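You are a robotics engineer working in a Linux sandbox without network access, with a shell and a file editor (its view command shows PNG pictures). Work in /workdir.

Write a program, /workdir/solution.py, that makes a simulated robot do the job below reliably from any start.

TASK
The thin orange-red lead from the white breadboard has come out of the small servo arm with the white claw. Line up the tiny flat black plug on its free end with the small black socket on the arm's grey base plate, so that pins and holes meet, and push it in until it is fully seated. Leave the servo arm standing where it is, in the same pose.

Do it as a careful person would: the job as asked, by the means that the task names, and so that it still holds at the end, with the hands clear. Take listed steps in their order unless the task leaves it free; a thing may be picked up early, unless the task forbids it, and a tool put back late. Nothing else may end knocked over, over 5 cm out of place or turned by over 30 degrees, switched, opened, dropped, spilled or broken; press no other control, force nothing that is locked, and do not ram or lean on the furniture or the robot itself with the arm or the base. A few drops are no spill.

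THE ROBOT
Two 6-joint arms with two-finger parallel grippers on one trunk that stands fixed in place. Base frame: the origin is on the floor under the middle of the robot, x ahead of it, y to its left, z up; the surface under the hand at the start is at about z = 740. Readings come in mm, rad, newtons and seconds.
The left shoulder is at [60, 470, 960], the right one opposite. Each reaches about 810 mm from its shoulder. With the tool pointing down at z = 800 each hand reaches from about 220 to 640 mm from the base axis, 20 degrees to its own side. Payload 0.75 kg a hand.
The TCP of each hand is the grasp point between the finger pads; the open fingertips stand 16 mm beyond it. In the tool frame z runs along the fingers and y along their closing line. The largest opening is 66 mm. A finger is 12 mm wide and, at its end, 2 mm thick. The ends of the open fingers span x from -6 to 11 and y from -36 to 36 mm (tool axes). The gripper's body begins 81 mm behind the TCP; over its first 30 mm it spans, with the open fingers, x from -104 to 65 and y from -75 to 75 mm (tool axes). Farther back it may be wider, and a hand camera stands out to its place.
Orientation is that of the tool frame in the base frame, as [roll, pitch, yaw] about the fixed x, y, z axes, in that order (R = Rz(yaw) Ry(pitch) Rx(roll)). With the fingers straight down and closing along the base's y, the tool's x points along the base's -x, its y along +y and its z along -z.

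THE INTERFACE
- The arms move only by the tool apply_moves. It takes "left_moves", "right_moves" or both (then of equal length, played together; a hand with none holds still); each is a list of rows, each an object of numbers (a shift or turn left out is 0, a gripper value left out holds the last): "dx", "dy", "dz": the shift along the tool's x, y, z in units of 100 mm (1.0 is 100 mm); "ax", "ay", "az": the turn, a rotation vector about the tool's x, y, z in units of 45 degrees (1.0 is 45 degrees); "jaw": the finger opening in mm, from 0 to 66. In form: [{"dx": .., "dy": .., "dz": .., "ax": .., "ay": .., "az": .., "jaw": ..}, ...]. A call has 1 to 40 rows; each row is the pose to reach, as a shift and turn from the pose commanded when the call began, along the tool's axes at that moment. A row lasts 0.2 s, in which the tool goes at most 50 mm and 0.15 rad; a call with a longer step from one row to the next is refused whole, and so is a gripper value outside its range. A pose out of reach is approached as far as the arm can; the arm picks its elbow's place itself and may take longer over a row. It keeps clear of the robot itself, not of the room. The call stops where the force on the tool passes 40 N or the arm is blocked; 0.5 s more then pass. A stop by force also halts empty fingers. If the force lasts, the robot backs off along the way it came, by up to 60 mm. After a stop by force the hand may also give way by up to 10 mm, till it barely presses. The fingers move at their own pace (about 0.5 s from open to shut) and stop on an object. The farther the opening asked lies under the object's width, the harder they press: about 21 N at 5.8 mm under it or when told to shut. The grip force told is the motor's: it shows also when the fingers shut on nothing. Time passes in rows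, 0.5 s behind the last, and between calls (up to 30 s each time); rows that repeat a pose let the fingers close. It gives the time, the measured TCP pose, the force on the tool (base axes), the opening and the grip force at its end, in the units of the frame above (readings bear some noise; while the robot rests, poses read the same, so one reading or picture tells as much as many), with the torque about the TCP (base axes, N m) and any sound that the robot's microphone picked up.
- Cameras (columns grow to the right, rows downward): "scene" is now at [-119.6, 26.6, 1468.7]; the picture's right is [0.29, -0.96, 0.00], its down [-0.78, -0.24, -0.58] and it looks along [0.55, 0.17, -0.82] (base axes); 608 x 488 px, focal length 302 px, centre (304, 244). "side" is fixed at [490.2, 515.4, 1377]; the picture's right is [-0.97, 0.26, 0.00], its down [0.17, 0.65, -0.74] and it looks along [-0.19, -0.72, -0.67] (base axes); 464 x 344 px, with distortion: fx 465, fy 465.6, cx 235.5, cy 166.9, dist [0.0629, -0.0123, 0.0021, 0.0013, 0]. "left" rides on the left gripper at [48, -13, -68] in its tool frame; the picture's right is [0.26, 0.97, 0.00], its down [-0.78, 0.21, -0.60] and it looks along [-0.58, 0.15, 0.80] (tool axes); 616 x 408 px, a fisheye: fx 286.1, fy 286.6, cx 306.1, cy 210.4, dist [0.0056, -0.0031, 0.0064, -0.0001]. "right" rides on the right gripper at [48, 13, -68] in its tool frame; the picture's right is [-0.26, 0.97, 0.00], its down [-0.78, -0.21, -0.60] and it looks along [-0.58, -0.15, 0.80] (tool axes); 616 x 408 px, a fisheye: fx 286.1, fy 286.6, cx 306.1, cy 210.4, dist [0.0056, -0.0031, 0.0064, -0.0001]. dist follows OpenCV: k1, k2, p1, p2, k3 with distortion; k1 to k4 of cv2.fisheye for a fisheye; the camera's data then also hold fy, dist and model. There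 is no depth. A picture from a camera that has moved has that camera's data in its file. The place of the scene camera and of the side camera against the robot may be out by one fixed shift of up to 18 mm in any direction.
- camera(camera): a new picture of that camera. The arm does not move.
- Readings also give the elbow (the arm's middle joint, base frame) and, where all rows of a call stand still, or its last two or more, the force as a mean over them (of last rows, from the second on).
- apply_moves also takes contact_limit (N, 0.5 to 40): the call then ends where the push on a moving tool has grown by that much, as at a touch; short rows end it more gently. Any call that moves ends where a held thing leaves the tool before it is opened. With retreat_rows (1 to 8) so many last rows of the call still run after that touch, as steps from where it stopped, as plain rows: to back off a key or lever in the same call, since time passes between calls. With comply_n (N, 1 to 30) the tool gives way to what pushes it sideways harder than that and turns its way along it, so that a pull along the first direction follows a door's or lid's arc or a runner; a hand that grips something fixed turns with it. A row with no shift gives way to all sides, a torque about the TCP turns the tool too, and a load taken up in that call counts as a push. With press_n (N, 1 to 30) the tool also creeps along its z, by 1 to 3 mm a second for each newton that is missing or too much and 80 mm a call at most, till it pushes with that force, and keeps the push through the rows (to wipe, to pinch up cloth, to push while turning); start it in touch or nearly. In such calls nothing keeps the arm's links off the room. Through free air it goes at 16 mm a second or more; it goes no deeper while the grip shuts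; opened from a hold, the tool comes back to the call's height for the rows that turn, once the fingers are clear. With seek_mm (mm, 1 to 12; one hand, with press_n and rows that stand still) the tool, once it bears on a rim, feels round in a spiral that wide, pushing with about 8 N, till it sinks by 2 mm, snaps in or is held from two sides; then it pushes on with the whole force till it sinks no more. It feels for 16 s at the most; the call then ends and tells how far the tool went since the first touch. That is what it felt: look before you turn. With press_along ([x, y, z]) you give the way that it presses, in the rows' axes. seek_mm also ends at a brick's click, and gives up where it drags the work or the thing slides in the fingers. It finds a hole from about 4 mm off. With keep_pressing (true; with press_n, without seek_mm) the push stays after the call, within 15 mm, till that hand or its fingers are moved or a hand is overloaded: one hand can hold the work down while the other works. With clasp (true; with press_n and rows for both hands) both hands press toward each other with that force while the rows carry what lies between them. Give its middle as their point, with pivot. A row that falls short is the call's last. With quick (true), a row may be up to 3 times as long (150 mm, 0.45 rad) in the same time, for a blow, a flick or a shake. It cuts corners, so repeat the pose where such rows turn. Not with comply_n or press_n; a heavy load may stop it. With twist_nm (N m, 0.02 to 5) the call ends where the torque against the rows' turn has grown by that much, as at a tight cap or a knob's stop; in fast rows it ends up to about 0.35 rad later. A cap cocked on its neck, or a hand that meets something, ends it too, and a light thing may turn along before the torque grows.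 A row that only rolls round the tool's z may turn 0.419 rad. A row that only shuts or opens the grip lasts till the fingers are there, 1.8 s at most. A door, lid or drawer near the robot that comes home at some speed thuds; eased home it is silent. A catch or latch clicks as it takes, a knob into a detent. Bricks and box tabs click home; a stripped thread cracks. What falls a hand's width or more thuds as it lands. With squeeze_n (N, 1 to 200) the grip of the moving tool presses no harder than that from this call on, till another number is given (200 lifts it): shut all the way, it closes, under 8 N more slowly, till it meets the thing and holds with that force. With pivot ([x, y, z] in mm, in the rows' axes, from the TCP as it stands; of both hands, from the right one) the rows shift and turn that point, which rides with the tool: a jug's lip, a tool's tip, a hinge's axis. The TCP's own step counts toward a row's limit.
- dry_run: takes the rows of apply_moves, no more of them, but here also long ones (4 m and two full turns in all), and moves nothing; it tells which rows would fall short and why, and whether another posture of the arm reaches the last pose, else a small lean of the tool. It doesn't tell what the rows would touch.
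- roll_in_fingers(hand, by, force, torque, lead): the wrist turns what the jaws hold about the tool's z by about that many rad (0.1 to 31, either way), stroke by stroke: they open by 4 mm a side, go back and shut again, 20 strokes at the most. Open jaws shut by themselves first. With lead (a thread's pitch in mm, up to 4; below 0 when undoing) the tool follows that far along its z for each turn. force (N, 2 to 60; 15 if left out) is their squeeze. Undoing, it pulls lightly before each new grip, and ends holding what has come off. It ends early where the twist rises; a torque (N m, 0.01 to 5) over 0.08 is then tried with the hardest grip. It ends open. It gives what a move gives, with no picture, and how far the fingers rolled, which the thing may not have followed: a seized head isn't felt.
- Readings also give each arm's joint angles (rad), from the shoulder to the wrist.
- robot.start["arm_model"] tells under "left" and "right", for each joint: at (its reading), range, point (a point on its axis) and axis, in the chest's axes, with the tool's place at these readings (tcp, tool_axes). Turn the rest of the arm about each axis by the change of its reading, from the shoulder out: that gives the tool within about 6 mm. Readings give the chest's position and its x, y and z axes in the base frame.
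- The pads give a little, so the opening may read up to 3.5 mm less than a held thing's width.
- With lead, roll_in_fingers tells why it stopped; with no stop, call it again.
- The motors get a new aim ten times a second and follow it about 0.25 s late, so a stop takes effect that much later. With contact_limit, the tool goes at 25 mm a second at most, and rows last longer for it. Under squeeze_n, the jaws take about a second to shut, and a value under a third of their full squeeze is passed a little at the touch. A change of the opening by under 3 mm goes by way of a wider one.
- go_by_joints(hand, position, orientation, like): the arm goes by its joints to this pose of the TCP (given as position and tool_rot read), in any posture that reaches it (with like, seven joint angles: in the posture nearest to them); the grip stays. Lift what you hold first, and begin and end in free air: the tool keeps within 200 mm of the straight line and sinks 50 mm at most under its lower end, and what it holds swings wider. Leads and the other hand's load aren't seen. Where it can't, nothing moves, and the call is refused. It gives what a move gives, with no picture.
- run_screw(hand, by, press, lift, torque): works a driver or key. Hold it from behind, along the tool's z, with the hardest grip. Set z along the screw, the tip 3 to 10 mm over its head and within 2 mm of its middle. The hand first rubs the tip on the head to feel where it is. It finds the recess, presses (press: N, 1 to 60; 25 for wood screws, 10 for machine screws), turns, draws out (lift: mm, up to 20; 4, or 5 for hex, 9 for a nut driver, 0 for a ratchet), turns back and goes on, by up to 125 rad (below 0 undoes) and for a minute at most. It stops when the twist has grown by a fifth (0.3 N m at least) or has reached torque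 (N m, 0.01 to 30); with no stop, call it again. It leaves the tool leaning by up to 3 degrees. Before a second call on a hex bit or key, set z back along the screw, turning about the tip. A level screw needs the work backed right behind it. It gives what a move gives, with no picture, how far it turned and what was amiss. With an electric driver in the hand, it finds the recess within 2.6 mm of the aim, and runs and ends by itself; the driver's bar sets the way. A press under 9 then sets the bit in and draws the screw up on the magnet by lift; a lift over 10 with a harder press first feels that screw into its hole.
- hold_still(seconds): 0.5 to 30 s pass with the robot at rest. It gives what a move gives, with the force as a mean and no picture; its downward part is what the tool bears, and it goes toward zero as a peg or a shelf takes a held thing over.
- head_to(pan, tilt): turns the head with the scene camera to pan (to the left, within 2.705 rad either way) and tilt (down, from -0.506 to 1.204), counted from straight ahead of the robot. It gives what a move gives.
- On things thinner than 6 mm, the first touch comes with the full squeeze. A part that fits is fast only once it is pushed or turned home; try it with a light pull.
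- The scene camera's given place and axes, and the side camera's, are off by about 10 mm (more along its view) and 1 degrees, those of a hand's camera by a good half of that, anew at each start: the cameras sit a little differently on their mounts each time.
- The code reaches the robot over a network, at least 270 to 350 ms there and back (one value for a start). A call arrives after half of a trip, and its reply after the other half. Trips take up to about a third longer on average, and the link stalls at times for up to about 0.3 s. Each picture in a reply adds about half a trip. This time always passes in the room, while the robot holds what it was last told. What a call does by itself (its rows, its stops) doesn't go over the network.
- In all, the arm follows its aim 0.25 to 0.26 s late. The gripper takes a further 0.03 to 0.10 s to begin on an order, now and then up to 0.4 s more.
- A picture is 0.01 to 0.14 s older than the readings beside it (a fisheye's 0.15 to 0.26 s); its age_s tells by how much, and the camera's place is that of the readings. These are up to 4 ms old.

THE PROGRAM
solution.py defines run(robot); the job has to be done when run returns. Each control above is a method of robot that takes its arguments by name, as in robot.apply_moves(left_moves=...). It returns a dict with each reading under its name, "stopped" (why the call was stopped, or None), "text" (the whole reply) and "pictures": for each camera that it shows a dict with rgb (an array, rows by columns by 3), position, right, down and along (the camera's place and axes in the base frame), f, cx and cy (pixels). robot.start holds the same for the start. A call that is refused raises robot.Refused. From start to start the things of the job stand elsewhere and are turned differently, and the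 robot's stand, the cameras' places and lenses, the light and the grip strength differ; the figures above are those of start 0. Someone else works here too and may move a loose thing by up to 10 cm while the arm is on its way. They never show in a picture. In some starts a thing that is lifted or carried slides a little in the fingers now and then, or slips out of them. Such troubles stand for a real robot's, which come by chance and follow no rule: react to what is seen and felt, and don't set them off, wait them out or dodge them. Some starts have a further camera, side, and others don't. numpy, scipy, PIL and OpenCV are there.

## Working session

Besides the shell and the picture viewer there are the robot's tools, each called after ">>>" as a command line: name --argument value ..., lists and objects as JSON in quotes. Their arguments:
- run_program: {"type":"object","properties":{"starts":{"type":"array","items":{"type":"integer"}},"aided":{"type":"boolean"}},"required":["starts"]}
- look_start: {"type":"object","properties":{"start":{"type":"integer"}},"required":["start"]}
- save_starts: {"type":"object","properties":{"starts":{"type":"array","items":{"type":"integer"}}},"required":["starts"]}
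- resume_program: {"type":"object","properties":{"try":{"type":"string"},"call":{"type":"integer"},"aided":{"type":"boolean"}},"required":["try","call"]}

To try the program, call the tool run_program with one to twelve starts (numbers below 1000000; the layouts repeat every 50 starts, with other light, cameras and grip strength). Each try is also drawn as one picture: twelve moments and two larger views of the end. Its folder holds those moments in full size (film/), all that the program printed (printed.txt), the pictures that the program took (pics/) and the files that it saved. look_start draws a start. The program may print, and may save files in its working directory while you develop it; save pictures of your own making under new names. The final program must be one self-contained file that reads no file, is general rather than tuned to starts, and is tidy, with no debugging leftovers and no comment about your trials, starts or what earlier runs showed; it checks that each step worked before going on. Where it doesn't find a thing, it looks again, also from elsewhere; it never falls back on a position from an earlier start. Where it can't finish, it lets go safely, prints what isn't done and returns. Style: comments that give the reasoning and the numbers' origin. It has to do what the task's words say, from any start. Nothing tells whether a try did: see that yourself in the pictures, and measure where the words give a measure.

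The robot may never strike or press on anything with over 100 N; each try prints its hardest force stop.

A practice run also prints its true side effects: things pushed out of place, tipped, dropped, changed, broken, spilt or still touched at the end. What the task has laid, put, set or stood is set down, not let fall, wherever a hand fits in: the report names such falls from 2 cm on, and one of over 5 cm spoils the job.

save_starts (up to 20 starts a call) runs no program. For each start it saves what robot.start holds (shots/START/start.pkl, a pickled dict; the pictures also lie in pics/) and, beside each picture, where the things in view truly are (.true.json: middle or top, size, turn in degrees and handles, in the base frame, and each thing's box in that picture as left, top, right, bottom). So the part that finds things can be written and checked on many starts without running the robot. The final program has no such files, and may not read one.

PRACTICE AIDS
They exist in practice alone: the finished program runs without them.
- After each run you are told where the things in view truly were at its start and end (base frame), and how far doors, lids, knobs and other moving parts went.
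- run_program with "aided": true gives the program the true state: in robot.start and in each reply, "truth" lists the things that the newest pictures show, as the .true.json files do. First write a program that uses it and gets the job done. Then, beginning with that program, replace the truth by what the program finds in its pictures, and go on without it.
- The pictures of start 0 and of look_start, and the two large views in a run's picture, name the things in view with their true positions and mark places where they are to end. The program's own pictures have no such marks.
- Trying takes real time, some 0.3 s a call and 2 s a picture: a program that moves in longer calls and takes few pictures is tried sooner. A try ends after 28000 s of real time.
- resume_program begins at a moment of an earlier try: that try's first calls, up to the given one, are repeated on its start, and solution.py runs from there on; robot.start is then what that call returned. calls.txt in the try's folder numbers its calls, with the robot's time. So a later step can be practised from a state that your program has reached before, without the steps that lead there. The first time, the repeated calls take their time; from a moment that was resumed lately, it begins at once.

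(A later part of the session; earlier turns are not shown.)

View /tmp/a.png

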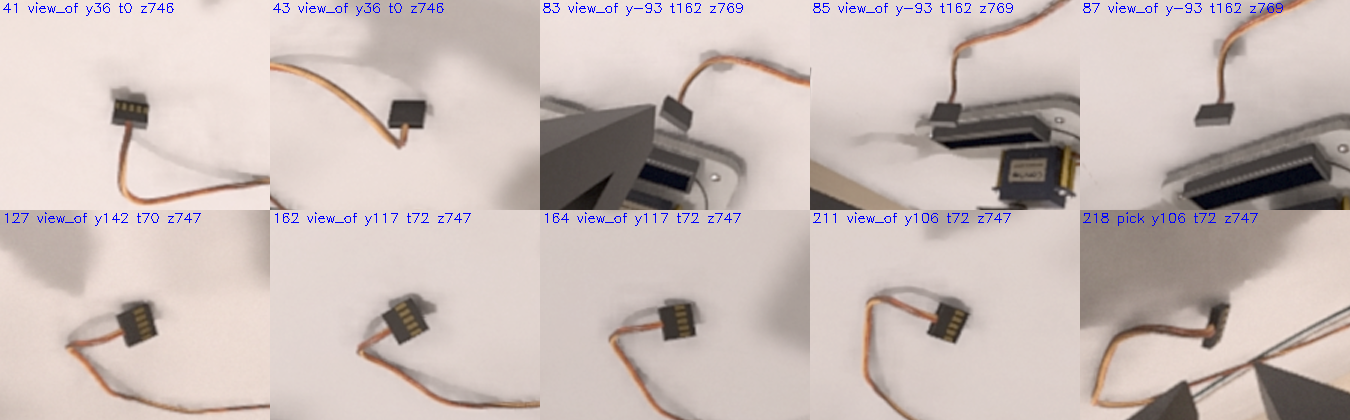

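```bash
cd /workdir/dev; cat src/90_job.py
```

```text
# ---------------------------------------------------------------- the job

HOVER = 10.0  # above the seat; the lead's arch then still passes under the boom
ABOVE = pose([-6, 0, HOVER])  # a little away from the servo, as the hand arrives some millimetres off
SLACK = 12.0
ATTEMPTS, PATIENCE = 12, 1200.0  # seconds; an attempt takes about 100


class Job(Planner):
    def __init__(self, link):
        super().__init__(link)
        self.expected = None  # where the plug was left
        self.working = None   # the arm whose hand is down among the things
        self.put_down = None  # the tool pose at which that hand, if shut, can let go

    def attempt(self):
        """One go at the job, from wherever the plug lies; tells whether it ended seated."""
        if self.rig_has_moved():
            self.survey()
        plug, lead = self.find_plug(self.expected)
        self.expected, grip = lead[0], Grip(np.inf)
        if plug is not None:
            self.at_rest, grip = self.at_rest or (plug, lead), self.plan_grip(plug, lead)
        drag = self.plan_drag(lead) if grip.cost > 2.5 else Drag(np.inf)
        # Each drag that did not help counts against the next.
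        if drag.cost + len(self.drags) < grip.cost:
            self.drag(drag, lead)
            return False
        if np.isinf(grip.cost):
            raise Failed("neither hand can get at the plug or its lead")
        self.tried.append(grip)
        self.plug_in(grip, self.pick(grip, plug))
        seated = grip.arm.tool
        self.let_go()
        if not self.link.snapped:
            raise Failed("the plug came out again when it was let go")
        if not self.display_lit():
            self.unplug(grip, seated)
            raise Failed("the display stays dark, so the pins have not met")
        return True

    def stand_off(self, arm, tool, opening):
        self.park(self.other(arm))
        self.travel(arm, tool @ STAND_OFF, opening)
        arm.creep(tool @ STAND_OFF)
        self.check_rig()
        self.working = arm

    def check_rig(self):
        if self.rig_has_moved():
            raise Failed("the servo arm has been moved")

    def close_on(self, arm, tool):
        for back in (12, 5, 2, 0, -0.5):  # friction stops the hand a little short
            arm.creep(tool @ pose([0, 0, -back]))
        self.put_down = tool
        arm.grip(0, 5)

    def drag(self, drag, lead):
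        """Draws the lead along the bench; the plug trails and stands up again by itself."""
        arm = drag.arm
        self.drags.append(drag)
        self.stand_off(arm, drag.start, 16)
        arm.creep(drag.start @ pose([0, 0, -35]))
        self.close_on(arm, self.aim_at_lead(arm, drag.start, lead))
        self.carry(arm, drag.end)
        self.put_down = drag.end
        # The lead is too thin to show in the opening, but the camera sees it leave the fingers.
        view = arm.look()
        seam = view.silhouette(arm.tool, boxes([5, -7, 0, 13, 7, 18]))
        DBG('lead', arm.opening, float(view.orange[seam].max()))
        if view.orange[seam].max() < 0.3:
            raise Failed("the lead has not come along")
        self.expected = self.expected + drag.shift

    def aim_at_lead(self, arm, tool, lead):
        """Corrects the tool pose by where the lead shows from just behind it."""
        view, near = arm.look(), lead[length(lead - apply(tool, FINGERTIP)) < 40]
        shifts = np.stack(combinations(np.arange(-6, 7), np.arange(-12, 13), [0]), axis=1) @ tool[:3, :3].T
        pixels = view.project(near + shifts[:, None])
        wire = np.minimum(2 * cv2.GaussianBlur(view.orange, (0, 0), 2), 1)
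        share = sample(wire, pixels, mode="constant").sum(axis=1) / np.maximum(view.sees(pixels).sum(axis=1), 6)
        best = np.argmax(share - 0.01 * length(shifts))
        DBG('aim', shifts[best] @ tool[:3, :3], float(share[best]))
        if share[best] < 0.4:
            raise Failed("the lead is not where it was seen")
        arm.creep(shifted(tool, shifts[best]) @ pose([0, 0, -25]))
        return shifted(tool, shifts[best])

    def carry(self, arm, goal):
        """Takes what the hand holds to goal, just clear of the bench, and sets it down."""
        arm.follow(arm.sweep(arm.tool, shifted(arm.tool, [0, 0, 5])))
        arm.follow(self.low_route(arm, shifted(goal, [0, 0, 5])))
        for _ in range(2):
            arm.creep(goal)

    def pick(self, grip, plug):
        """Takes the plug, looking at it again on the way in; gives its pose in the hand."""
        arm, approach, sights = grip.arm, inv(plug) @ grip.tool, []
        self.stand_off(arm, grip.tool, grip.opening)
        x = np.zeros(6)
        for back in (35, 20, 12):
            # Each picture is fitted alone: the play in the joints spoils so short a baseline.
            view = arm.look()
            sight = (view, lambda x: inv(view.frame) @ nudged(plug, x), plug_outline(view))
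            x[:3] += view.frame[:3, :3] @ best_slide(view, sight[1](x), sight[2])
            x, _, share = fit_outlines([sight], [3, 3, 2, 0.03, 0.03, 0.03], (5, 4, 3, 2, 2), x)
            (DBG if back == 12 else DBG2)('approach', x[:3], np.degrees(x[3:]), share)
            if share < 0.5:
                raise Failed("the plug is not where it was seen")
            arm.creep(nudged(plug, x) @ approach @ pose([0, 0, -back]))
        self.close_on(arm, nudged(plug, x) @ approach)
        self.expected = None
        arm.follow(arm.sweep(arm.tool, self.put_down @ pose([0, 0, -20])))
        return self.sight_held(grip, grip.held)

    def sight_held(self, grip, held, proof=0.0):
        """The plug's pose in the hand, seen against the bright bench.

        It stays as held says unless a share of proof of its outline fits another one.
        """
        arm = grip.arm
        # The pads give by about a millimetre, and a plug that sits askew is wider.
        if not 0.85 * grip.width - 1 < arm.opening < grip.width + 2:
            raise Failed(f"the fingers are {arm.opening} mm apart, not on the plug as planned")
        view = arm.look()
        sight = (view, lambda x: inv(arm.mount) @ nudged(held, x), plug_outline(view))
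        # Between the pads it can slide and pivot. Held edgewise it may also sit askew, and a
        # pivot is believed only if it shows plainly: face on, it hardly changes the outline.
        spread = [1.5, 0.3, 1.5, 0.04, 0.025, 0.04] if grip.width == EDGEWISE else [1.5, 0.2, 1.5, 0.02, 0.08, 0.02]
        fits = []
        for across, deep, angle in itertools.product((0, -3, 3), (0, -3, 3), (0, -0.3, 0.3)):
            x, _, share = fit_outlines([sight], spread, (6, 4, 3, 2, 2), [across, 0, deep, 0, angle, 0])
            # An outline that the near finger hides speaks neither for nor against a pose.
            shown = len(sight[2](sight[1](x))[0])
            fits.append((x, 0.5 + (share - 0.5) * shown / (shown + 4)))
        x, share = max(fits, key=lambda fit: fit[1] - 0.02 * length(fit[0] / spread))
        DBG('held', arm.opening, x[:3], np.degrees(x[3:]), share)
        if share < 0.4:
            raise Failed("the plug does not show between the fingers")
        return nudged(held, x) if share > proof else held

    def plug_in(self, grip, held):
        arm = grip.arm
        self.check_rig()
        # The plug may slide on the way, so look again where it last has a bright ground.
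        path = np.array([arm.tool, *self.low_route(arm, self.rig @ ABOVE @ self.seat_for(grip, held) @ inv(held))])
        eyes, plugs = (apply(inv(self.rig) @ path, part[:3, 3]) for part in (arm.mount, held))
        bright = np.isinf(hits(eyes, unit(plugs - eyes), RIG, 12.0))
        way = path[:np.flatnonzero(bright).max(initial=0) + 1]
        for proof in (0.6, 0.0):
            arm.follow(way)
            held, opening = self.sight_held(grip, held, proof), arm.opening
            seat = self.seat_for(grip, held)
            above = self.rig @ ABOVE @ seat @ inv(held)
            self.gain_slack(arm, above)
            arm.follow(self.low_route(arm, above))
            arm.creep(above)
            if self.insert(grip, self.sight_socket(arm, held) @ seat, held, opening):
                return
            arm.creep(above)
            way = self.low_route(arm, way[-1])
        raise Failed("the plug does not go into the socket")

    def seat_for(self, grip, held):
        (cost,), (seat,) = self.seating(grip.arm, held[None], grip.width, -0.5)
        if np.isinf(cost):
            raise Failed("held like this, the plug cannot be brought to the socket")
        DBG2('seat', cost, tw(inv(SEAT) @ seat))
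        return seat

    def gain_slack(self, arm, above):
        """Where the lead barely reaches, draws it a little past the socket: taut, it pulls the plug out."""
        away = apply(above, FINGERTIP) - self.controller[:3, 3]
        if length(away) < TAUT - 40:
            return
        shifts = about(Z, np.arange(-1.2, 1.21, 0.2)) @ (SLACK * unit(away * [1, 1, 0]))
        gain = shifts @ unit(away) - self.effort(arm, shifted(above, shifts), arm.opening, 5.0)
        if gain.max() > 0:
            arm.follow(self.low_route(arm, shifted(above, shifts[np.argmax(gain)])))
            DBG('slack', float(gain.max()))

    def low_route(self, arm, goal):
        """A way for a hand that holds the plug or the lead: low, without stretching the lead
        and without winding it round the servo arm."""
        ends, anchor = apply(inv(self.rig) @ [arm.tool, goal], FINGERTIP), (inv(self.rig) @ self.controller)[:3, 3]

        def round_rig(points):
            return wrapped(bearing(points) - bearing(anchor))

        def allowed(tips):
            tips = apply(inv(self.rig), tips)
            # Where the lead runs past the boom it has to stay under it.
            under = np.isfinite(hits(tips * [1, 1, 0] + [0, 0, 100], unit((anchor - tips) * [1, 1, 0]), TOWER, 30.0))
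            return ((tips[:, 2] > ends[:, 2].min() - 2) & (tips[:, 2] < np.maximum(ends[:, 2].max() + 2, np.where(under, 40, 65)))
                    & (length(tips - anchor) < max(length(ends - anchor).max() + MARGIN, TAUT - 25))
                    & ((np.cos(round_rig(tips) - round_rig(ends).mean()) > -0.95) | (abs(round_rig(ends[1])) > 2))
                    & (box_distance(tips, FOOT) > min(12, box_distance(ends, FOOT).min() - 1)))
        return self.route(arm, goal, allowed)

    def sight_socket(self, arm, held):
        """The servo arm's pose as this hand sees it from here, which cancels the arm's errors."""
        view = arm.look()
        view.free[grown(view.silhouette(arm.tool @ held, [PLUG]), 6)] = 0
        pivot = SEAT[:3, 3]
        in_camera = inv(view.frame) @ self.rig @ pose(pivot)
        sight = (view, lambda x: in_camera @ from_twist(x) @ pose(-pivot), rig_outline(view))
        fits = [fit_outlines([sight], np.repeat([1.0, 0.005], 3), (7, 5, 3, 2, 2), np.r_[offset, 0, 0, 0])
                for offset in np.vstack([np.zeros(3), 3 * sphere(8)])]
        x, _, share = max(fits, key=lambda fit: fit[2] - 0.01 * length(fit[0][:3]))
        DBG('socket', x[:3], np.degrees(x[3:]), share)
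        if share < 0.3:
            self.rig_pixels = None
            raise Failed("the socket is not where it was seen")
        return view.frame @ sight[1](x)

    def insert(self, grip, seat, held, opening):
        """Lowers the plug into the socket and pushes it home; tells whether it snapped in.

        It goes in within about 2 mm and 4 degrees, so after a miss it is set down a little
        aside, and then rocked. A changed opening means that it has turned in the fingers.
        """
        arm, home = grip.arm, seat @ inv(held)
        along = unit(np.cross(home[:3, 1], [0, 0, 1]))
        lowering = [(z, 0, 0) for z in (8, 6, 4, 3, 2, 1, 0, -0.7)] + [(-1, 0, 2)] * 2
        rocking = [(-1, angle, 2) for angle in np.radians([-5, -10, -15, -7, 0, 5, 10, 15, 7, 0])]

        def feel(aside, steps):
            for z, angle, push in steps:
                if self.link.snapped or abs(arm.opening - opening) > 1.5:
                    break
                tool = shifted(seat @ inv(tilted(held, angle)), aside * along + [0, 0, z])
                if np.isfinite(self.effort(arm, tool[None], grip.width, -1.5)[0]):
                    arm.creep(tool, push=push)
                    (DBG if self.link.snapped else DBG2)('ins', aside, z, round(np.degrees(angle)), tw(inv(seat) @ arm.tool @ held), arm.opening)

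        feel(0, lowering)
        # A plug that bears on the socket too soon sits farther along the line of sight than it seemed.
        sight = seat[:3, 3] - apply(home, arm.mount[:3, 3])
        likely = (seat - arm.tool @ held)[2, 3] * np.clip(sight @ along / (abs(sight[2]) + 1), -1.5, 1.5)
        asides = sorted((0, -2.5, 2.5, -5, 5), key=lambda aside: abs(aside - likely))
        for aside in filter(None, asides):
            feel(aside, lowering[1:])
        for aside in asides[:3]:
            feel(aside, lowering[1:] + rocking)
        return self.link.snapped and self.push_home(arm)

    def push_home(self, arm):
        """Presses the plug right down; tells whether it stays in once the hand eases off.

        It snaps in up to 2 mm above its seat, and pops out again if the hand keeps it there.
        """
        for _ in range(3):
            for push in (4, 8, 8, 3):
                arm.creep(arm.tool, push=push)
            arm.ease_off()
            if self.link.snapped:
                break
        return self.link.snapped

    def unplug(self, grip, seated):
        self.stand_off(grip.arm, seated, grip.width + 4)
        self.close_on(grip.arm, seated)
        self.put_down, self.expected = grip.tool, None
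        grip.arm.creep(shifted(seated, [0, 0, HOVER]))

    def let_go(self):
        """Sets down what the hand holds, unless it is plugged in, and draws the fingers off it."""
        arm, put_down = self.working, self.put_down
        self.working = self.put_down = None
        if arm is None:
            return
        if put_down is not None and arm.holding and not self.link.snapped and apart(arm.tool, put_down) > 5:
            with reported():
                self.carry(arm, put_down)
        if self.expected is None:
            self.expected = np.r_[apply(arm.tool, FINGERTIP)[:2], TABLE + 10]
        start, opening = arm.tool, arm.opening
        if put_down is not None:
            arm.grip(opening + 5, 5)
            # The hand wavers by 2 mm as it rises, so the fingers open further. Where the servo
            # leaves one of them no room, the hand gives way to the other side.
            aside = max(np.outer([0, -4, 4], [0, 1, 0]), key=lambda shift: min(self.clearance(start @ pose(shift), opening + 14), 6))
            arm.creep(start @ pose(0.4 * aside), opening + 9)
            start = start @ pose(aside)
            arm.creep(start, opening + 14)
        # Short steps at first give the lead time to slide off the fingers.
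        way = start @ pose(np.outer([0.04, 0.08, 0.13, 0.19, 0.26, 0.34, 0.45, 0.6, 0.8, 1], STAND_OFF[:3, 3]))
        for tool in way[:7]:
            arm.creep(tool)
        arm.follow(way[7:])

    def display_lit(self):
        """Whether the display on the base plate shows its cyan text, some 200 square mm of it."""
        middle, views = apply(self.rig, RIG[1].mean(axis=0)), []
        arm = self.take_turn(middle)
        for _ in range(3):
            view = self.view_of(arm, middle, (200, 250, 300), views, small=True)
            views.append(view)
            red, green, blue = view.rgb[grown(view.silhouette(self.rig, RIG[1:2]), 8)].T
            cyan = (np.minimum(green, blue) > red + 40) & (green > 100)
            area = cyan.sum() * (length(middle - view.frame[:3, 3]) / view.focal[0]) ** 2
            DBG('cyan', float(area))
            if area > 25:
                return True
        return False


def run(robot):
    job, lit = Job(Link(robot)), False
    for _ in range(ATTEMPTS):
        with reported():
            lit = job.attempt()
        with reported():
            job.let_go()
        if job.link.snapped or job.link.state["t"] > PATIENCE:
            break
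    for arm in job.arms:
        with reported():
            job.park(arm)
    if not job.link.snapped:
        print("Not done: the plug is not in its socket.")
    elif not lit:
        print("Not sure: the plug is in its socket, but the display was not seen to light.")
```

```bash
cd /workdir/dev; cat src/80_grips.py; cat mk.sh; cat dbg.py; cat y9.py
```

```text
# ---------------------------------------------------------------- choosing a grip
# Each cost is the square of a risk over the amount at which it begins to matter, so a
# grip that costs under 1 is easy and one that costs over 3 is doubtful.

# The seated plug in the servo arm's axes. It also goes in back to front, but its pins meet,
# and the display lights, only with its gold side toward the servo and its lead arching away.
SEAT = pose([-52.0, 21.0, 22.0])
# It still goes in 3 degrees off upright and 6 degrees turned, which helps an arm at full reach.
LEEWAY = np.radians([(x, y, z) for x, y in ((0, 0), (-3, 0), (3, 0), (0, -3), (0, 3)) for z in (0, -6, 6)])
FLAT, EDGEWISE = 3.0, 12.0      # the plug's width between the fingers
STAND_OFF = pose([0, 0, -55])   # at a lean of 45 degrees this lifts the tips over the lead
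TAUT = 460.0                    # from the disc's middle to the plug, with the lead straight
SQUEEZED_OUT = [-3.6, 0, 2.7]   # mm along the tool's axes for each rad that closing fingers swing the plug
TURNS = np.radians([0, -25, 25, -50, 50])  # of a hand that draws the lead along

Grip = collections.namedtuple("Grip", "cost arm tool opening held width", defaults=[None] * 5)
Drag = collections.namedtuple("Drag", "cost arm start end shift", defaults=[None] * 4)


def tilted(held, angle):
    """The held plug, turned about the fingers' closing line through the middle of its foot."""
    foot = apply(held, [0, 0, -6])
    return pose(foot, about(Y, angle)) @ pose(-foot) @ held


def lifts_above(tools, floor):
    """How far each tool pose has to rise for the corners of the fingertips to clear the floor."""
    return np.maximum(floor - apply(tools, FINGER_BLADE[:4])[..., 2].min(axis=1), 0)


def within_blade(points):
    """How far points in tool axes lie inside the outline of FINGER_BLADE, seen along the closing line."""
    x, back = points[..., 0], FINGERTIP[2] - points[..., 2]
    return np.min([back, x + 1.6 + 0.365 * back, 8.2 + 0.2 * back - x], axis=0)


def shove_cost(tools, openings, width, lead):
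    """The cost of the fingers shoving the lead aside on their way in, which tips the plug."""
    points = apply(inv(tools), lead[2:])
    x, y, z = np.moveaxis(points, -1, 0)
    back, half = FINGERTIP[2] - z, np.reshape(openings, (-1, 1)) / 2
    # The wedge that a finger sweeps as it comes in and shuts.
    depth = np.min([within_blade(points), np.abs(y) - np.minimum(half, width / 2 + 0.1 * back),
                    half + 2.3 + 0.42 * back - np.abs(y)], axis=0)
    # The lead slides off the wedge's sides, but its blunt end carries the lead along.
    off_end = np.maximum(np.abs(x - FINGERTIP[0]) - 5, np.abs(np.abs(y) - half - 1) - 1)
    shove = np.maximum(np.maximum(depth + 2, back * np.clip(1 - off_end / 3, 0, 1)), 0)
    lever = 6 + LEAD_STEP * np.arange(2, len(lead))
    return 5 * np.tanh(((shove / lever).max(axis=1) / 0.15) ** 2 / 5)  # at worst it takes another look


class Planner(Survey):
    """Picks grips that suit both the place where the plug lies and the socket."""

    def __init__(self, link):
        super().__init__(link)
        self.at_rest = None  # the plug and its lead as first seen
        self.tried = []      # grips that have not led to a seated plug
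        self.drags = []      # drags that have been tried

    def effort(self, arm, tools, opening, least):
        """The cost of each tool pose; inf where it is out of reach or leaves less room than least."""
        cost = arm.strain(arm.joints_for(tools))
        able = np.isfinite(cost)
        gap = self.clearance(tools[able], np.broadcast_to(opening, able.shape)[able])
        cost[able] += np.where(gap < least, np.inf, (np.maximum(least + 8 - gap, 0) / 6) ** 2)
        return cost

    def seating(self, arm, held, width, least=0.5):
        """For each hold, its cost at the socket and how the plug is best set there."""
        seats = SEAT @ pose([0, 0, -6], Rotation.from_rotvec(LEEWAY).as_matrix()) @ pose([0, 0, 6])
        costs = self.effort(arm, self.rig @ seats @ inv(held)[:, None], width + 4, least) + length(LEEWAY / [0.04, 0.04, 0.15]) ** 2
        seats = seats[costs.argmin(axis=1)]
        # It is good to have room to rock the plug.
        rocked = [self.effort(arm, self.rig @ seats @ inv(tilted(held, angle)), width, 0.5) for angle in (-0.12, 0.12)]
        return 0.6 * costs.min(axis=1) + 0.2 * np.minimum(rocked, 4).sum(axis=0), seats

    def winding_cost(self, arm, plug, lead, tools, held):
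        """The cost of twisting the lead between pick and socket, and of winding it round a finger.

        A wound lead is 25 mm shorter, and if it is taut the opening finger pulls the plug out.
        """
        seat, anchor = self.rig @ SEAT, self.controller[:3, 3]
        seated = seat @ inv(held)
        # The wrist cannot roll past its limits, so the joints decide which way round the hand turns.
        rolls = [arm.side * (q[:, 0] - q[:, 5] - q[:, 3] * np.cos(q[:, 4])) for q in map(arm.joints_for, (tools, seated))]
        turn = rolls[1] - rolls[0]
        turn += wrapped(bearing(seat[:3, 0]) - bearing(plug[:3, 0]) - turn)
        course = np.vstack([-plug[:3, 0], lead[4:] - plug[:3, 3], anchor - plug[:3, 3], anchor - seat[:3, 3]])
        curl = wrapped(np.diff(bearing(course))).sum() - turn
        # The lead passes over fingers that lean well, and catches only where it curls round to them.
        wrists = -inv(held)[:, :3, 2]
        ahead = (np.sign(curl) * bearing(-wrists) - 0.8) % (2 * np.pi)
        leaning = np.clip((length(wrists[:, :2]) - 0.2 - 0.4 * np.maximum(-wrists[:, 0], 0)) / 0.2, 0, 1)
        wound = np.clip(np.abs(curl) - ahead, 0, 1) * leaning + np.clip(np.abs(curl) - 1, 0, 1) * (1 - leaning)
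        taut = np.clip((length(anchor - seat[:3, 3]) - TAUT + 50) / 50, 0, 2)
        return (np.maximum(np.abs(curl) - 2.2, 0) / 1.6) ** 2 + wound * (0.3 + 2.5 * taut)

    def ways_to_hold(self, arm, width, lead):
        """Costs, tool poses, openings and holds that fit the socket; lead and tools in the plug's axes."""
        flat = width == FLAT
        # Friction holds the plug edgewise up to 30 degrees askew; beyond that it flips flat.
        heading, skew, lean, slide, rise = combinations(
            np.radians([90, 270] if flat else [0, 180]), np.radians([0] if flat else np.arange(-21, 22, 7)),
            np.radians(np.arange(-36, 57, 4)), (-2.5, 0, 2.5) if flat else [0], (0, 2) if flat else [0])
        # The tips cover the plug's middle, and their lower corner stays 3 mm above its foot.
        tips = np.c_[slide if flat else 2 * np.sin(lean), 0 * lean, np.maximum(-1.5, 6 * np.abs(np.sin(lean)) - 3) + rise]
        held = inv(pose(axes=about(Z, heading + skew)) @ pose(tips, pointing_down(0, lean)) @ pose(-FINGERTIP))
        cost = self.seating(arm, held, width)[0] + (rise / 3) ** 2 + (skew / 0.27) ** 2
        # The camera needs a corner that stands out, and cannot tell a tilt face on or end on.
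        cost += flat * ((slide - 2) / 4) ** 2 + unit(apply(inv(held), arm.mount[:3, 3])) ** [4, 0, 20] @ [0.4, 0, 0.5]
        # Fingers that shut on the flat faces swing the plug into line, so they may come at it askew.
        # Its foot's edge stays level as it swings, and it slides off the pads by SQUEEZED_OUT.
        k, tip, turn, room = combinations(np.flatnonzero(cost < 8), *[np.radians(np.arange(-45, 46, 15) if flat else [0])] * 2,
                                          (8, 16) if flat else (8, 16, 28))
        k, tip, turn, room = (part[np.hypot(tip, turn) < 0.8] for part in (k, tip, turn, room))
        tools = pose(axes=about(Z, turn) @ about(Y, tip)) @ inv(held)[k] @ pose(np.outer(np.hypot(tip, turn), SQUEEZED_OUT))
        openings = np.abs(tools[:, :3, 1]) @ (PLUG[1] - PLUG[0]) + room
        cost = cost[k] + (np.hypot(tip, turn) / 0.55) ** 2 + (room / 50) ** 2 + shove_cost(tools, openings, width, lead)
        good = cost < 9
        return cost[good], tools[good], openings[good], held[k][good]

    def plan_grip(self, plug, lead):
        best, floor = Grip(np.inf), apply(plug, PLUG_SKIN)[:, 2].min()
        for arm, width in itertools.product(self.arms, (EDGEWISE, FLAT)):
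            cost, tools, openings, held = self.ways_to_hold(arm, width, apply(inv(plug), lead))
            # Where the plug has fallen over, the bench keeps the tips from covering as much of it.
            # They make up for some of that by going nearer to its foot.
            lifts = lifts_above(plug @ tools, floor)
            shifts = np.outer(lifts, [*-0.3 * plug[:2, 2], 1])
            tools, held = shifted(plug @ tools, shifts), held @ pose(-shifts @ plug[:3, :3])
            covered = np.clip(0.5 + within_blade(apply(held, PLUG_SKIN)) / 2, 0, 1).mean(axis=1)
            cost += (np.maximum(0.35 - covered, 0) / 0.1) ** 2 + (lifts / 5) ** 2 + self.winding_cost(arm, plug, lead, tools, held)
            cost += sum(apart(inv(held), inv(old.held)) < 30 for old in self.tried if old.arm is arm)
            cost, k = self.cheapest_pick(arm, cost, tools, openings, best.cost, 600)
            if cost < best.cost:
                # Tips that are to touch the bench aim 2 mm into it, which presses with about 1 N.
                best = Grip(cost, arm, shifted(tools[k], [0, 0, -min(lifts[k], 2)]), openings[k], held[k], width)
        return best

    def cheapest_pick(self, arm, costs, tools, openings, bound, count):
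        """The least cost, with the effort of getting there added, and its index.

        Of those that may stay under bound it tries count, mostly from among the cheapest.
        """
        at_least = costs + arm.strain(arm.joints_for(tools))
        if not (at_least < bound).any():
            return np.inf, None
        k = np.argsort(at_least)[np.unique(np.geomspace(1, (at_least < bound).sum(), count).astype(int)) - 1]
        costs = costs[k] + self.effort(arm, np.array([tools[k], tools[k] @ STAND_OFF]), openings[k], 7.0).max(axis=0)
        return costs.min(), k[costs.argmin()]

    @property
    def farthest(self):
        """How far from the breadboard the plug may be taken: no farther than the lead or the job calls for."""
        return max(TAUT - 20, length((self.rig @ SEAT - self.controller)[:3, 3]))

    def spots_for(self, plug, lead, now):
        """Where the lead, first seen as lead and lying as now, may be drawn to.

        Gives the shift to each spot and, for each of TURNS, the cost of going on from there.
        """
        anchor, handle = self.controller[:3, 3], min(13, len(lead) - 1, len(now) - 1)
        out, gone = lead[0] - anchor, now[0] - lead[0]
        swing, pull = combinations(np.arange(-0.9, 0.91, 0.1), np.arange(-50, max(self.farthest - length(out), 1), 25))
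        spots = anchor + about(Z, swing) @ out * (1 + np.outer(pull / length(out), [1, 1, 0]))
        swing, pull, spots = (part[self.off_plate(spots) > 25] for part in (swing, pull, spots))
        # The plug turns along with half of the swing; what else it has turned so far is taken to go on.
        turned = bearing(now[handle] - now[0]) - bearing(lead[handle] - lead[0])
        extra = wrapped(turned - 0.5 * wrapped(bearing(out + gone) - bearing(out)))
        heading = 0.5 * swing + extra * np.clip((spots - lead[0]) @ gone / (gone @ gone + 400), 0, 1.2)
        moves = pose(spots, about(Z, heading)) @ pose(-lead[0])
        scatter = np.arange(-2, 3) * 0.35
        outcomes = moves[:, None] @ pose(lead[handle], about(Z, scatter)) @ pose(-lead[handle])
        cost = np.full(outcomes.shape[:2], 15.0)
        for arm, width in itertools.product(self.arms, (EDGEWISE, FLAT)):
            costs, tools, openings, held = self.ways_to_hold(arm, width, apply(inv(plug), lead))
            for at in np.ndindex(cost.shape if len(costs) else 0):
                there = outcomes[at] @ plug
                wound = costs + self.winding_cost(arm, there, apply(outcomes[at], lead), there @ tools, held)
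                cost[at] = min(cost[at], self.cheapest_pick(arm, wound, there @ tools, openings, cost[at], 10)[0])
        # The lead swings round the breadboard more readily than it straightens or curls.
        cost += ((swing / 0.9) ** 2 + (pull / 110) ** 2)[:, None]
        # It keeps half of the hand's turn, give or take 20 degrees.
        odds = np.exp(-((scatter[:, None] - 0.5 * TURNS) / 0.4) ** 2)
        odds /= odds.sum(axis=0)
        # From a poor spot the way leads on by a further drag.
        onward = ((cost @ odds).min(axis=1) + 3 + length(spots[:, None] - spots) / 40).min(axis=1)
        return (apply(moves, lead[handle]) - now[handle]) * [1, 1, 0], np.minimum(cost, onward[:, None]) @ odds

    def plan_drag(self, lead):
        """The best way to take hold of the lead and draw the plug to a better spot."""
        best = Drag(np.inf)
        at_rest = self.at_rest or (pose(lead[0], about(Z, bearing(lead[0] - lead[8]))), lead)
        k, heading, lean, roll = combinations(np.arange(6, len(lead) - 2, 2), np.radians([-30, 0, 30, 150, 180, 210]),
                                              np.radians(np.arange(-30, 61, 15)), (0, -0.4, 0.4))
        axes = pointing_down(heading + bearing(lead[k + 2] - lead[k - 2]), lean) @ about(X, roll)
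        tools = pose(lead[k], axes) @ pose([0, 0, 5] - FINGERTIP)
        tools = shifted(tools, np.outer(lifts_above(tools, TABLE - 0.5), [0, 0, 1]))
        # 50 mm from the plug the lead stands clear of the bench and still steers the plug.
        base = 2 * shove_cost(tools, 16.0, 0.0, lead[:24]) + ((k - 13) / 10) ** 2 + 2 * (k < 10) + (roll / 0.25) ** 2 + 2 * (lean > 0.8)
        base[(roll != 0) & (lead[k, 2] < TABLE + 10)] = np.inf  # the lower finger would meet the bench
        shifts, onward = self.spots_for(*at_rest, lead)
        # A drag has risks of its own: an arch that runs along the plug's faces readily rolls over.
        onward += 1.2 + 2 * unit(apply(inv(at_rest[0]), at_rest[1][:14])[-1, :2])[1] ** 2 + 0.8 * TURNS ** 2
        onward[length(shifts)[:, None] + 30 * np.abs(TURNS) < 25] = np.inf  # it would spring back
        onward += sum(2.0 * (length(shifts - old.shift) < 50)[:, None] for old in self.drags)
        for arm in self.arms:
            start = base + self.effort(arm, np.array([tools, tools @ STAND_OFF]), 16, 9.0).max(axis=0)
            n = np.flatnonzero(np.isfinite(start))
            for spot, turn in zip(*np.unravel_index(np.argsort(onward, axis=None), onward.shape)):
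                if onward[spot, turn] + start.min() / 3 < best.cost:
                    places = lead[k[n]] + shifts[spot]
                    ends = pose(places, about(Z, TURNS[turn])) @ shifted(tools[n], -lead[k[n]])
                    towed = np.maximum(length(places - self.controller[:3, 3]) + LEAD_STEP * k[n] - self.farthest - 10, 0)
                    cost, m = self.cheapest_pick(arm, start[n] + (towed / 12) ** 2 + np.where(towed > 40, np.inf, 0),
                                                 ends, np.full(len(n), 16), 3 * (best.cost - onward[spot, turn]), 20)
                    if onward[spot, turn] + cost / 3 < best.cost:
                        best = Drag(onward[spot, turn] + cost / 3, arm, tools[n[m]], ends[m], shifts[spot])
        return best
#!/bin/sh
# mk.sh: dev build;  mk.sh final: without the debugging lines
cd /workdir/dev
if [ "$1" = final ]; then cat src/*.py | grep -v 'DBG' > ../solution.py; else cat src/*.py dbg.py $1 > ../solution.py; fi
python -m py_compile ../solution.py && wc -l ../solution.py


# ---- development only
import pickle, time, sys, traceback
np.set_printoptions(precision=2,suppress=True,linewidth=200)
def tw(T):
    t=to_twist(T); return np.r_[t[:3],np.degrees(t[3:])]
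_Link=Link
class Link(_Link):
    def __init__(self,robot):
        _Link.__init__(self,robot); self.log=[]; self.moves=[]; self.truth={}; self.n=0; self.note(robot.start); globals()['LINK']=self
    def note(self,o):
        for t in o.get('truth',[]): self.truth[t['name']]=t
    def call(self,name,**k):
        o=_Link.call(self,name,**k); self.note(o); self.n+=1
        extra=[l for l in o['text'].split('\n') if not l.startswith(('left_','right_','chest','head','t:','stops so far','left joints allow','right joints allow'))]
        if extra: print('  [%d]'%self.n,extra)
        return o
    def picture(self,camera):
        o=self.robot.camera(camera=camera); self.note(o); self.n+=1
        f=sys._getframe(1); tag=f.f_code.co_name if f.f_code.co_name!='look' else f.f_back.f_code.co_name
        self.log.append(dict(cam=camera,tag=tag,n=self.n,pic=o['pictures'][camera],state={k:v for k,v in self.state.items() if k not in('pictures','arm_model','truth')},truth=dict(self.truth)))
        a=f.f_locals.get('self')
        if isinstance(a,Arm): self.log[-1].update(mount=a.mount.copy(),error=a.error.copy())
        return View(o["pictures"][camera])
_play=Arm.play
def _logged(self,commands,*a,**k):
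    c0,q0=self.command,self.joints
    _play(self,commands,*a,**k); self.link.moves.append(dict(hand=self.hand,n=self.link.n,t=self.link.state['t'],c0=c0,q0=q0,c=np.array(commands),q=self.joints,F=self.reading('ft_force'),w=self.opening,truth=dict(self.link.truth),tag=sys._getframe(1).f_code.co_name))
Arm.play=_logged
def dump():
    pickle.dump(LINK.log,open('log.pkl','wb')); pickle.dump(LINK.moves,open('moves.pkl','wb'))
def rigtruth():
    r=LINK.truth['servo claw rig']; return pose(r['centre'][:2]+[740],about(Z,np.radians(r['yaw'])))
def pt():
    if 'servo lead rig plug' not in LINK.truth: return ''
    p=LINK.truth['servo lead rig plug']; return f"TRUE {p['centre']} inrig {apply(inv(rigtruth()),p['centre']).round(1)} yaw {p['yaw']} tilt {p['tilt']}"
def store(B,name,**k):
    L=B.link; L.call('hold_still',seconds=0.5)
    d={a:b for a,b in B.__dict__.items() if a not in('link','arms','recent','sightings','tried')}
    pickle.dump(dict(bench=d,arms=[{a:b for a,b in A.__dict__.items() if a!='link'} for A in B.arms],sight=[[B.arms.index(s[0])]+s[1:] for s in B.sightings],truth=L.truth,k=k,start={a:L.robot.start[a] for a in('arm_model','chest position')}),open(name,'wb')); print('stored',name,L.n)
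def restore(robot,path,cls):
    st=pickle.load(open('/workdir/runs/'+path,'rb')); robot.start.update(st['start']); L=Link(robot); L.truth={**st['truth'],**L.truth}; B=cls(L); B.__dict__.update(st['bench'])
    for A,d in zip(B.arms,st['arms']): A.__dict__.update(d)
    B.sightings=[[B.arms[s[0]]]+s[1:] for s in st['sight']]
    return B,st['k']
def pp(T): return f"{T[:3,3].round(1)} yaw {np.degrees(np.arctan2(-T[0,1],T[1,1])):.0f} tilt {np.degrees(np.arccos(np.clip(abs(T[2,2]),0,1))):.0f}"
def DBG(*a):
    DBG2(*a)
    if a[0] not in('approach','held','socket','cyan') or a[0]!='cyan' and a[-1]<0.55: print(*[np.round(x,2) if isinstance(x,float) else np.round(x,1) if isinstance(x,np.ndarray) else x for x in a])
def DBG2(*a): print(LINK.n,*a,file=open('detail.txt','a'))
def wrap(cls,name,f):
    old=getattr(cls,name)
    def new(self,*a,**k):
        r=old(self,*a,**k); f(self,r,*a); return r
    setattr(cls,name,new)
def desc(g): return 'none' if g.arm is None else f"{g.cost:.1f} {g.arm.hand} w{g.width:.0f} lean {np.degrees(np.arcsin(-g.tool[2,0])):.0f} open {g.opening:.0f}"
wrap(Job,'plan_grip',lambda s,r,plug,lead,*a:print('[%d]'%LINK.n,pp(plug),len(lead),'grip',desc(r)))
wrap(Job,'drag',lambda s,r,d,l:DBG('dragged',float(d.cost),d.arm.hand,(apply(d.end,FINGERTIP)-apply(d.start,FINGERTIP))[:2],tw(d.end@inv(d.start))[5].round()))
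wrap(Job,'sight_held',lambda s,r,g,*h:DBG2('held',pp(g.arm.tool@r),pt()))
wrap(Job,'sight_socket',lambda s,r,a,h:DBG2('hover',pp(inv(r)@a.tool@h),pt()))
_survey=Job.survey
def _s(self):
    _survey(self); globals()['JOB']=self; store(self,'s.pkl')
Job.survey=_s
_F=Failed.__init__
def _f(self,*a): _F(self,'[%d] '%LINK.n+a[0]+' @'+'<'.join(x.name for x in traceback.extract_stack()[-2:-6:-1]))
Failed.__init__=_f
wrap(Job,'inspect',lambda s,r,*a:DBG2('arch',apply(inv(r[0]),r[1][2:7])[:,0].mean(),pp(r[0]),pt()))
_run=run
def run(robot):
    try: _run(robot)
    finally: dump()
    print('END',LINK.n,LINK.state['t'],pt())
def resume(robot,name,call):
    B,_=restore(robot,name+'/s.pkl',Job); B.link.call('hold_still',seconds=0.5); B.link.n=call
    for m in pickle.load(open(f'/workdir/runs/{name}/moves.pkl','rb')):
        if m['n']<=call: B.arms[HANDS.index(m['hand'])].command=m['c'][-1]
    return B
PATIENCE=800
def run(robot):
    B=resume(robot,'046_start107',116); l,r=B.arms; B.link.snapped=True
    try:
        V=[]
        for tg in ([-20,20,20],[60,-20,20],[150,-120,10]):
            V.append(B.view_of(l,apply(B.rig,tg),(200,250,300),V,small=True))
        print(pt(),r.reading('ft_force'))
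        for push in (4,8,8,0.5):
            r.creep(r.tool,push=(0,0,-push)); r.look(); print(push,pt(),r.reading('ft_force'))
        r.play([r.command_for(r.joints)]); r.grip(r.opening+5,5); r.look(); print(pt())
        l.look()
    except Failed as f: print(f)
    finally: dump()
```

```bash
cd /workdir; cat runs/050_start24/printed.txt | cut -c1-260 | head -80; cat dev/lib.py; cat dev/t_l7.py; cat dev/ev.py
```

```text
stored s.pkl 33
[43] [459.4 172.4 746.6] yaw 36 tilt 1 46 grip none
aim [0. 0. 0.] 1.02
lead 1.3 1.0
dragged 5.47 left [ -12.4 -137.3] 50.0
[87] [418.9 -13.9 768.7] yaw 87 tilt 19 46 grip none
aim [-2.  1. -0.] 1.03
lead 0.0 0.0
[104] the lead has not come along @drag<new<attempt<run
[127] [423.7  47.7 746.8] yaw 91 tilt 69 46 grip 7.3 right w3 lean 25 open 19
aim [ 1. -1.  0.] 1.01
lead 1.4 1.0
dragged 4.05 left [58.8 -1. ] -0.0
[164] [495.8  55.  747.8] yaw 62 tilt 67 46 grip 4.9 right w3 lean 39 open 27
[186] held like this, the plug cannot be brought to the socket @seat_for<plug_in<attempt<run
[211] [500.3  59.8 747.1] yaw 51 tilt 57 46 grip 5.5 right w3 lean 47 open 17
[218] the plug is not where it was seen @pick<attempt<run<run
[235] [499.7  59.7 747.4] yaw 50 tilt 57 46 grip 6.3 right w3 lean 48 open 17
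[242] the plug is not where it was seen @pick<attempt<run<run
[259] [500.2  59.9 747. ] yaw 50 tilt 59 46 grip 7.6 right w3 lean 45 open 17
aim [0. 0. 0.] 1.0
lead 1.2 1.0
dragged 4.55 left [-54.1 -21.6] 25.0
[295] [433.4  39.7 746.4] yaw 83 tilt 70 46 grip 8.9 right w3 lean 25 open 27
aim [-0.  1. -0.] 1.01
lead 0.6 1.0
dragged 4.39 left [-48.7  51.2] 25.0
Not done: the plug is not in its socket.
END 325 853.0 TRUE [389.0, 97.0, 747.0] inrig [ -35.5 -212.4    7. ] yaw 129.0 tilt 71
import glob as _g
from util import *
for _f in sorted(_g.glob('/workdir/dev/src/*.py')): exec(compile(open(_f).read(),_f,'exec'))
def toolpose(st,h): return pose(st[h+'_position'],Rotation.from_euler('xyz',st[h+'_tool_rot']).as_matrix())
def show(v,pts=None,k=1,crop=None,g=0.6,cols=None,mask=None):
    im=gam(np.ascontiguousarray(v.rgb[:,:,::-1]),g)
    if mask is not None:
        im=im.copy(); cv2.drawContours(im,cv2.findContours(mask.astype(np.uint8),cv2.RETR_LIST,cv2.CHAIN_APPROX_NONE)[0],-1,(255,100,0),1)
    x0,y0,x1,y1=[int(a) for a in crop] if crop is not None else (0,0,im.shape[1],im.shape[0])
    im=cv2.warpAffine(im,np.array([[k,0,(.5-x0)*k-.5],[0,k,(.5-y0)*k-.5]]),(int((x1-x0)*k),int((y1-y0)*k)),flags=cv2.INTER_CUBIC)
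    if pts is not None:
        for i,p in enumerate(pts):
            if np.all(np.abs(p)<3000): cv2.circle(im,(int(round((p[0]-x0+.5)*k-.5)),int(round((p[1]-y0+.5)*k-.5))),1 if k>1.5 else 0,(0,255,0) if cols is None else cols[i],-1)
    return im
def tw(T):
    t=to_twist(T); return np.r_[t[:3],np.degrees(t[3:])]
class R_: pass
def fakearm(hand,s=3):
    r=R_(); r.start=shot(s); return Arm(Link(r),hand)
def turn(x=0.,y=0.,z=0.): return Rotation.from_rotvec([x,y,z]).as_matrix()
def rigof(T):
    r=T['servo claw rig']; return pose(r['centre'][:2]+[740],about(Z,np.radians(r['yaw'])))
def getview(e,arm=None):
    v=View(e['pic'])
    if 'mount' in e:
        a=ARMS[e['cam']]; a.link.state=e['state']; a.mount,a.error=e['mount'],e['error']; v.joints=a.joints; v.frame=a.tool@a.mount; v.tool=a.tool
        v.free[grown(finger_mask(v,a.mount,a.opening),1)]=0
    return v
ARMS={h:fakearm(h) for h in HANDS}
def DBG(*a): print(*[np.round(x,2) if isinstance(x,float) else np.round(x,1) if isinstance(x,np.ndarray) else x for x in a])
def DBG2(*a): pass
def jobof(name):
    st=pickle.load(open(f'/workdir/runs/{name}/s.pkl','rb')); r=R_(); r.start={**shot(3),**st['start']}; B=Job(Link(r)); B.__dict__.update(st['bench'])
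    for A,d in zip(B.arms,st['arms']): A.__dict__.update(d)
    return B
def seen_plug(name,n):
    L,_=run_(name); E=[e for e in L if e['tag']=='view_of' and e['n']<=n][-3:]; V=[getview(e) for e in E]
    t=np.array(E[-1]['truth']['servo lead rig plug']['centre']); pl=min(plug_places(V),key=lambda p:length(p-t))
    plug,share=fit_plug(V,pl); lead,_=trace_lead(V,plug)
    return plug,lead,V
def desc(g): return 'none' if g.arm is None else f"{g.cost:.1f} {g.arm.hand} w{g.width:.0f} lean {np.degrees(np.arcsin(-g.tool[2,0])):.0f} open {g.opening:.0f}"
def pp(T): return f"{T[:3,3].round(1)} yaw {np.degrees(np.arctan2(-T[0,1],T[1,1])):.0f} tilt {np.degrees(np.arccos(np.clip(abs(T[2,2]),0,1))):.0f}"
from lib import *
import time
def more(g,plug):
    if g.arm is None: return ''
    return f"swing {tw(inv(plug)@g.tool@g.held)[4:].round()} held {(g.held[:3,3]-FINGERTIP).round(1)} init {(apply(inv(g.tool),plug[:3,3])-FINGERTIP).round(1)}"
if __name__=='__main__':
  for name in sys.argv[1:]:
    txt=open(f'/workdir/runs/{name}/printed.txt').read(); N=[int(a) for a in re.findall(r'^\[(\d+)\] \[.* grip ',txt,re.M)]
    B=jobof(name)
    for n in N[:2]:
        plug,lead,V=seen_plug(name,n); B.at_rest=B.at_rest or (plug,lead); t=time.time(); g=B.plan_grip(plug,lead); d=B.plan_drag(lead) if g.cost>2.5 else Drag(99)
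        print(name,n,pp(plug),desc(g),more(g,plug),'| drag',round(d.cost,1),d.arm and (d.arm.hand,(apply(d.end,FINGERTIP)-apply(d.start,FINGERTIP))[:2].round().tolist(),float(tw(d.end@inv(d.start))[5].round())),round(time.time()-t))
from lib import *
# ev.py run: when things moved
for n in sys.argv[1:]:
    L,M=run_(n); last={}; print(n)
    for e in sorted(L+M,key=lambda e:e['n']):
        T=e['truth']; o=[]
        for k in('servo claw rig','claw turntable','claw boom','knob board'):
            if k in T:
                t=T[k]; v=np.array([t['now']] if 'claw t' in k or 'boom' in k else t['centre'][:2]+[t['yaw']],float)
                if k in last and np.abs(v-last[k]).max()>(1.5 if k!='knob board' else 8): o.append(f"{k} {v}")
                if k not in last or o and o[-1].startswith(k): last[k]=v
        if o: print(' ',e['n'],e['tag'],o)
```

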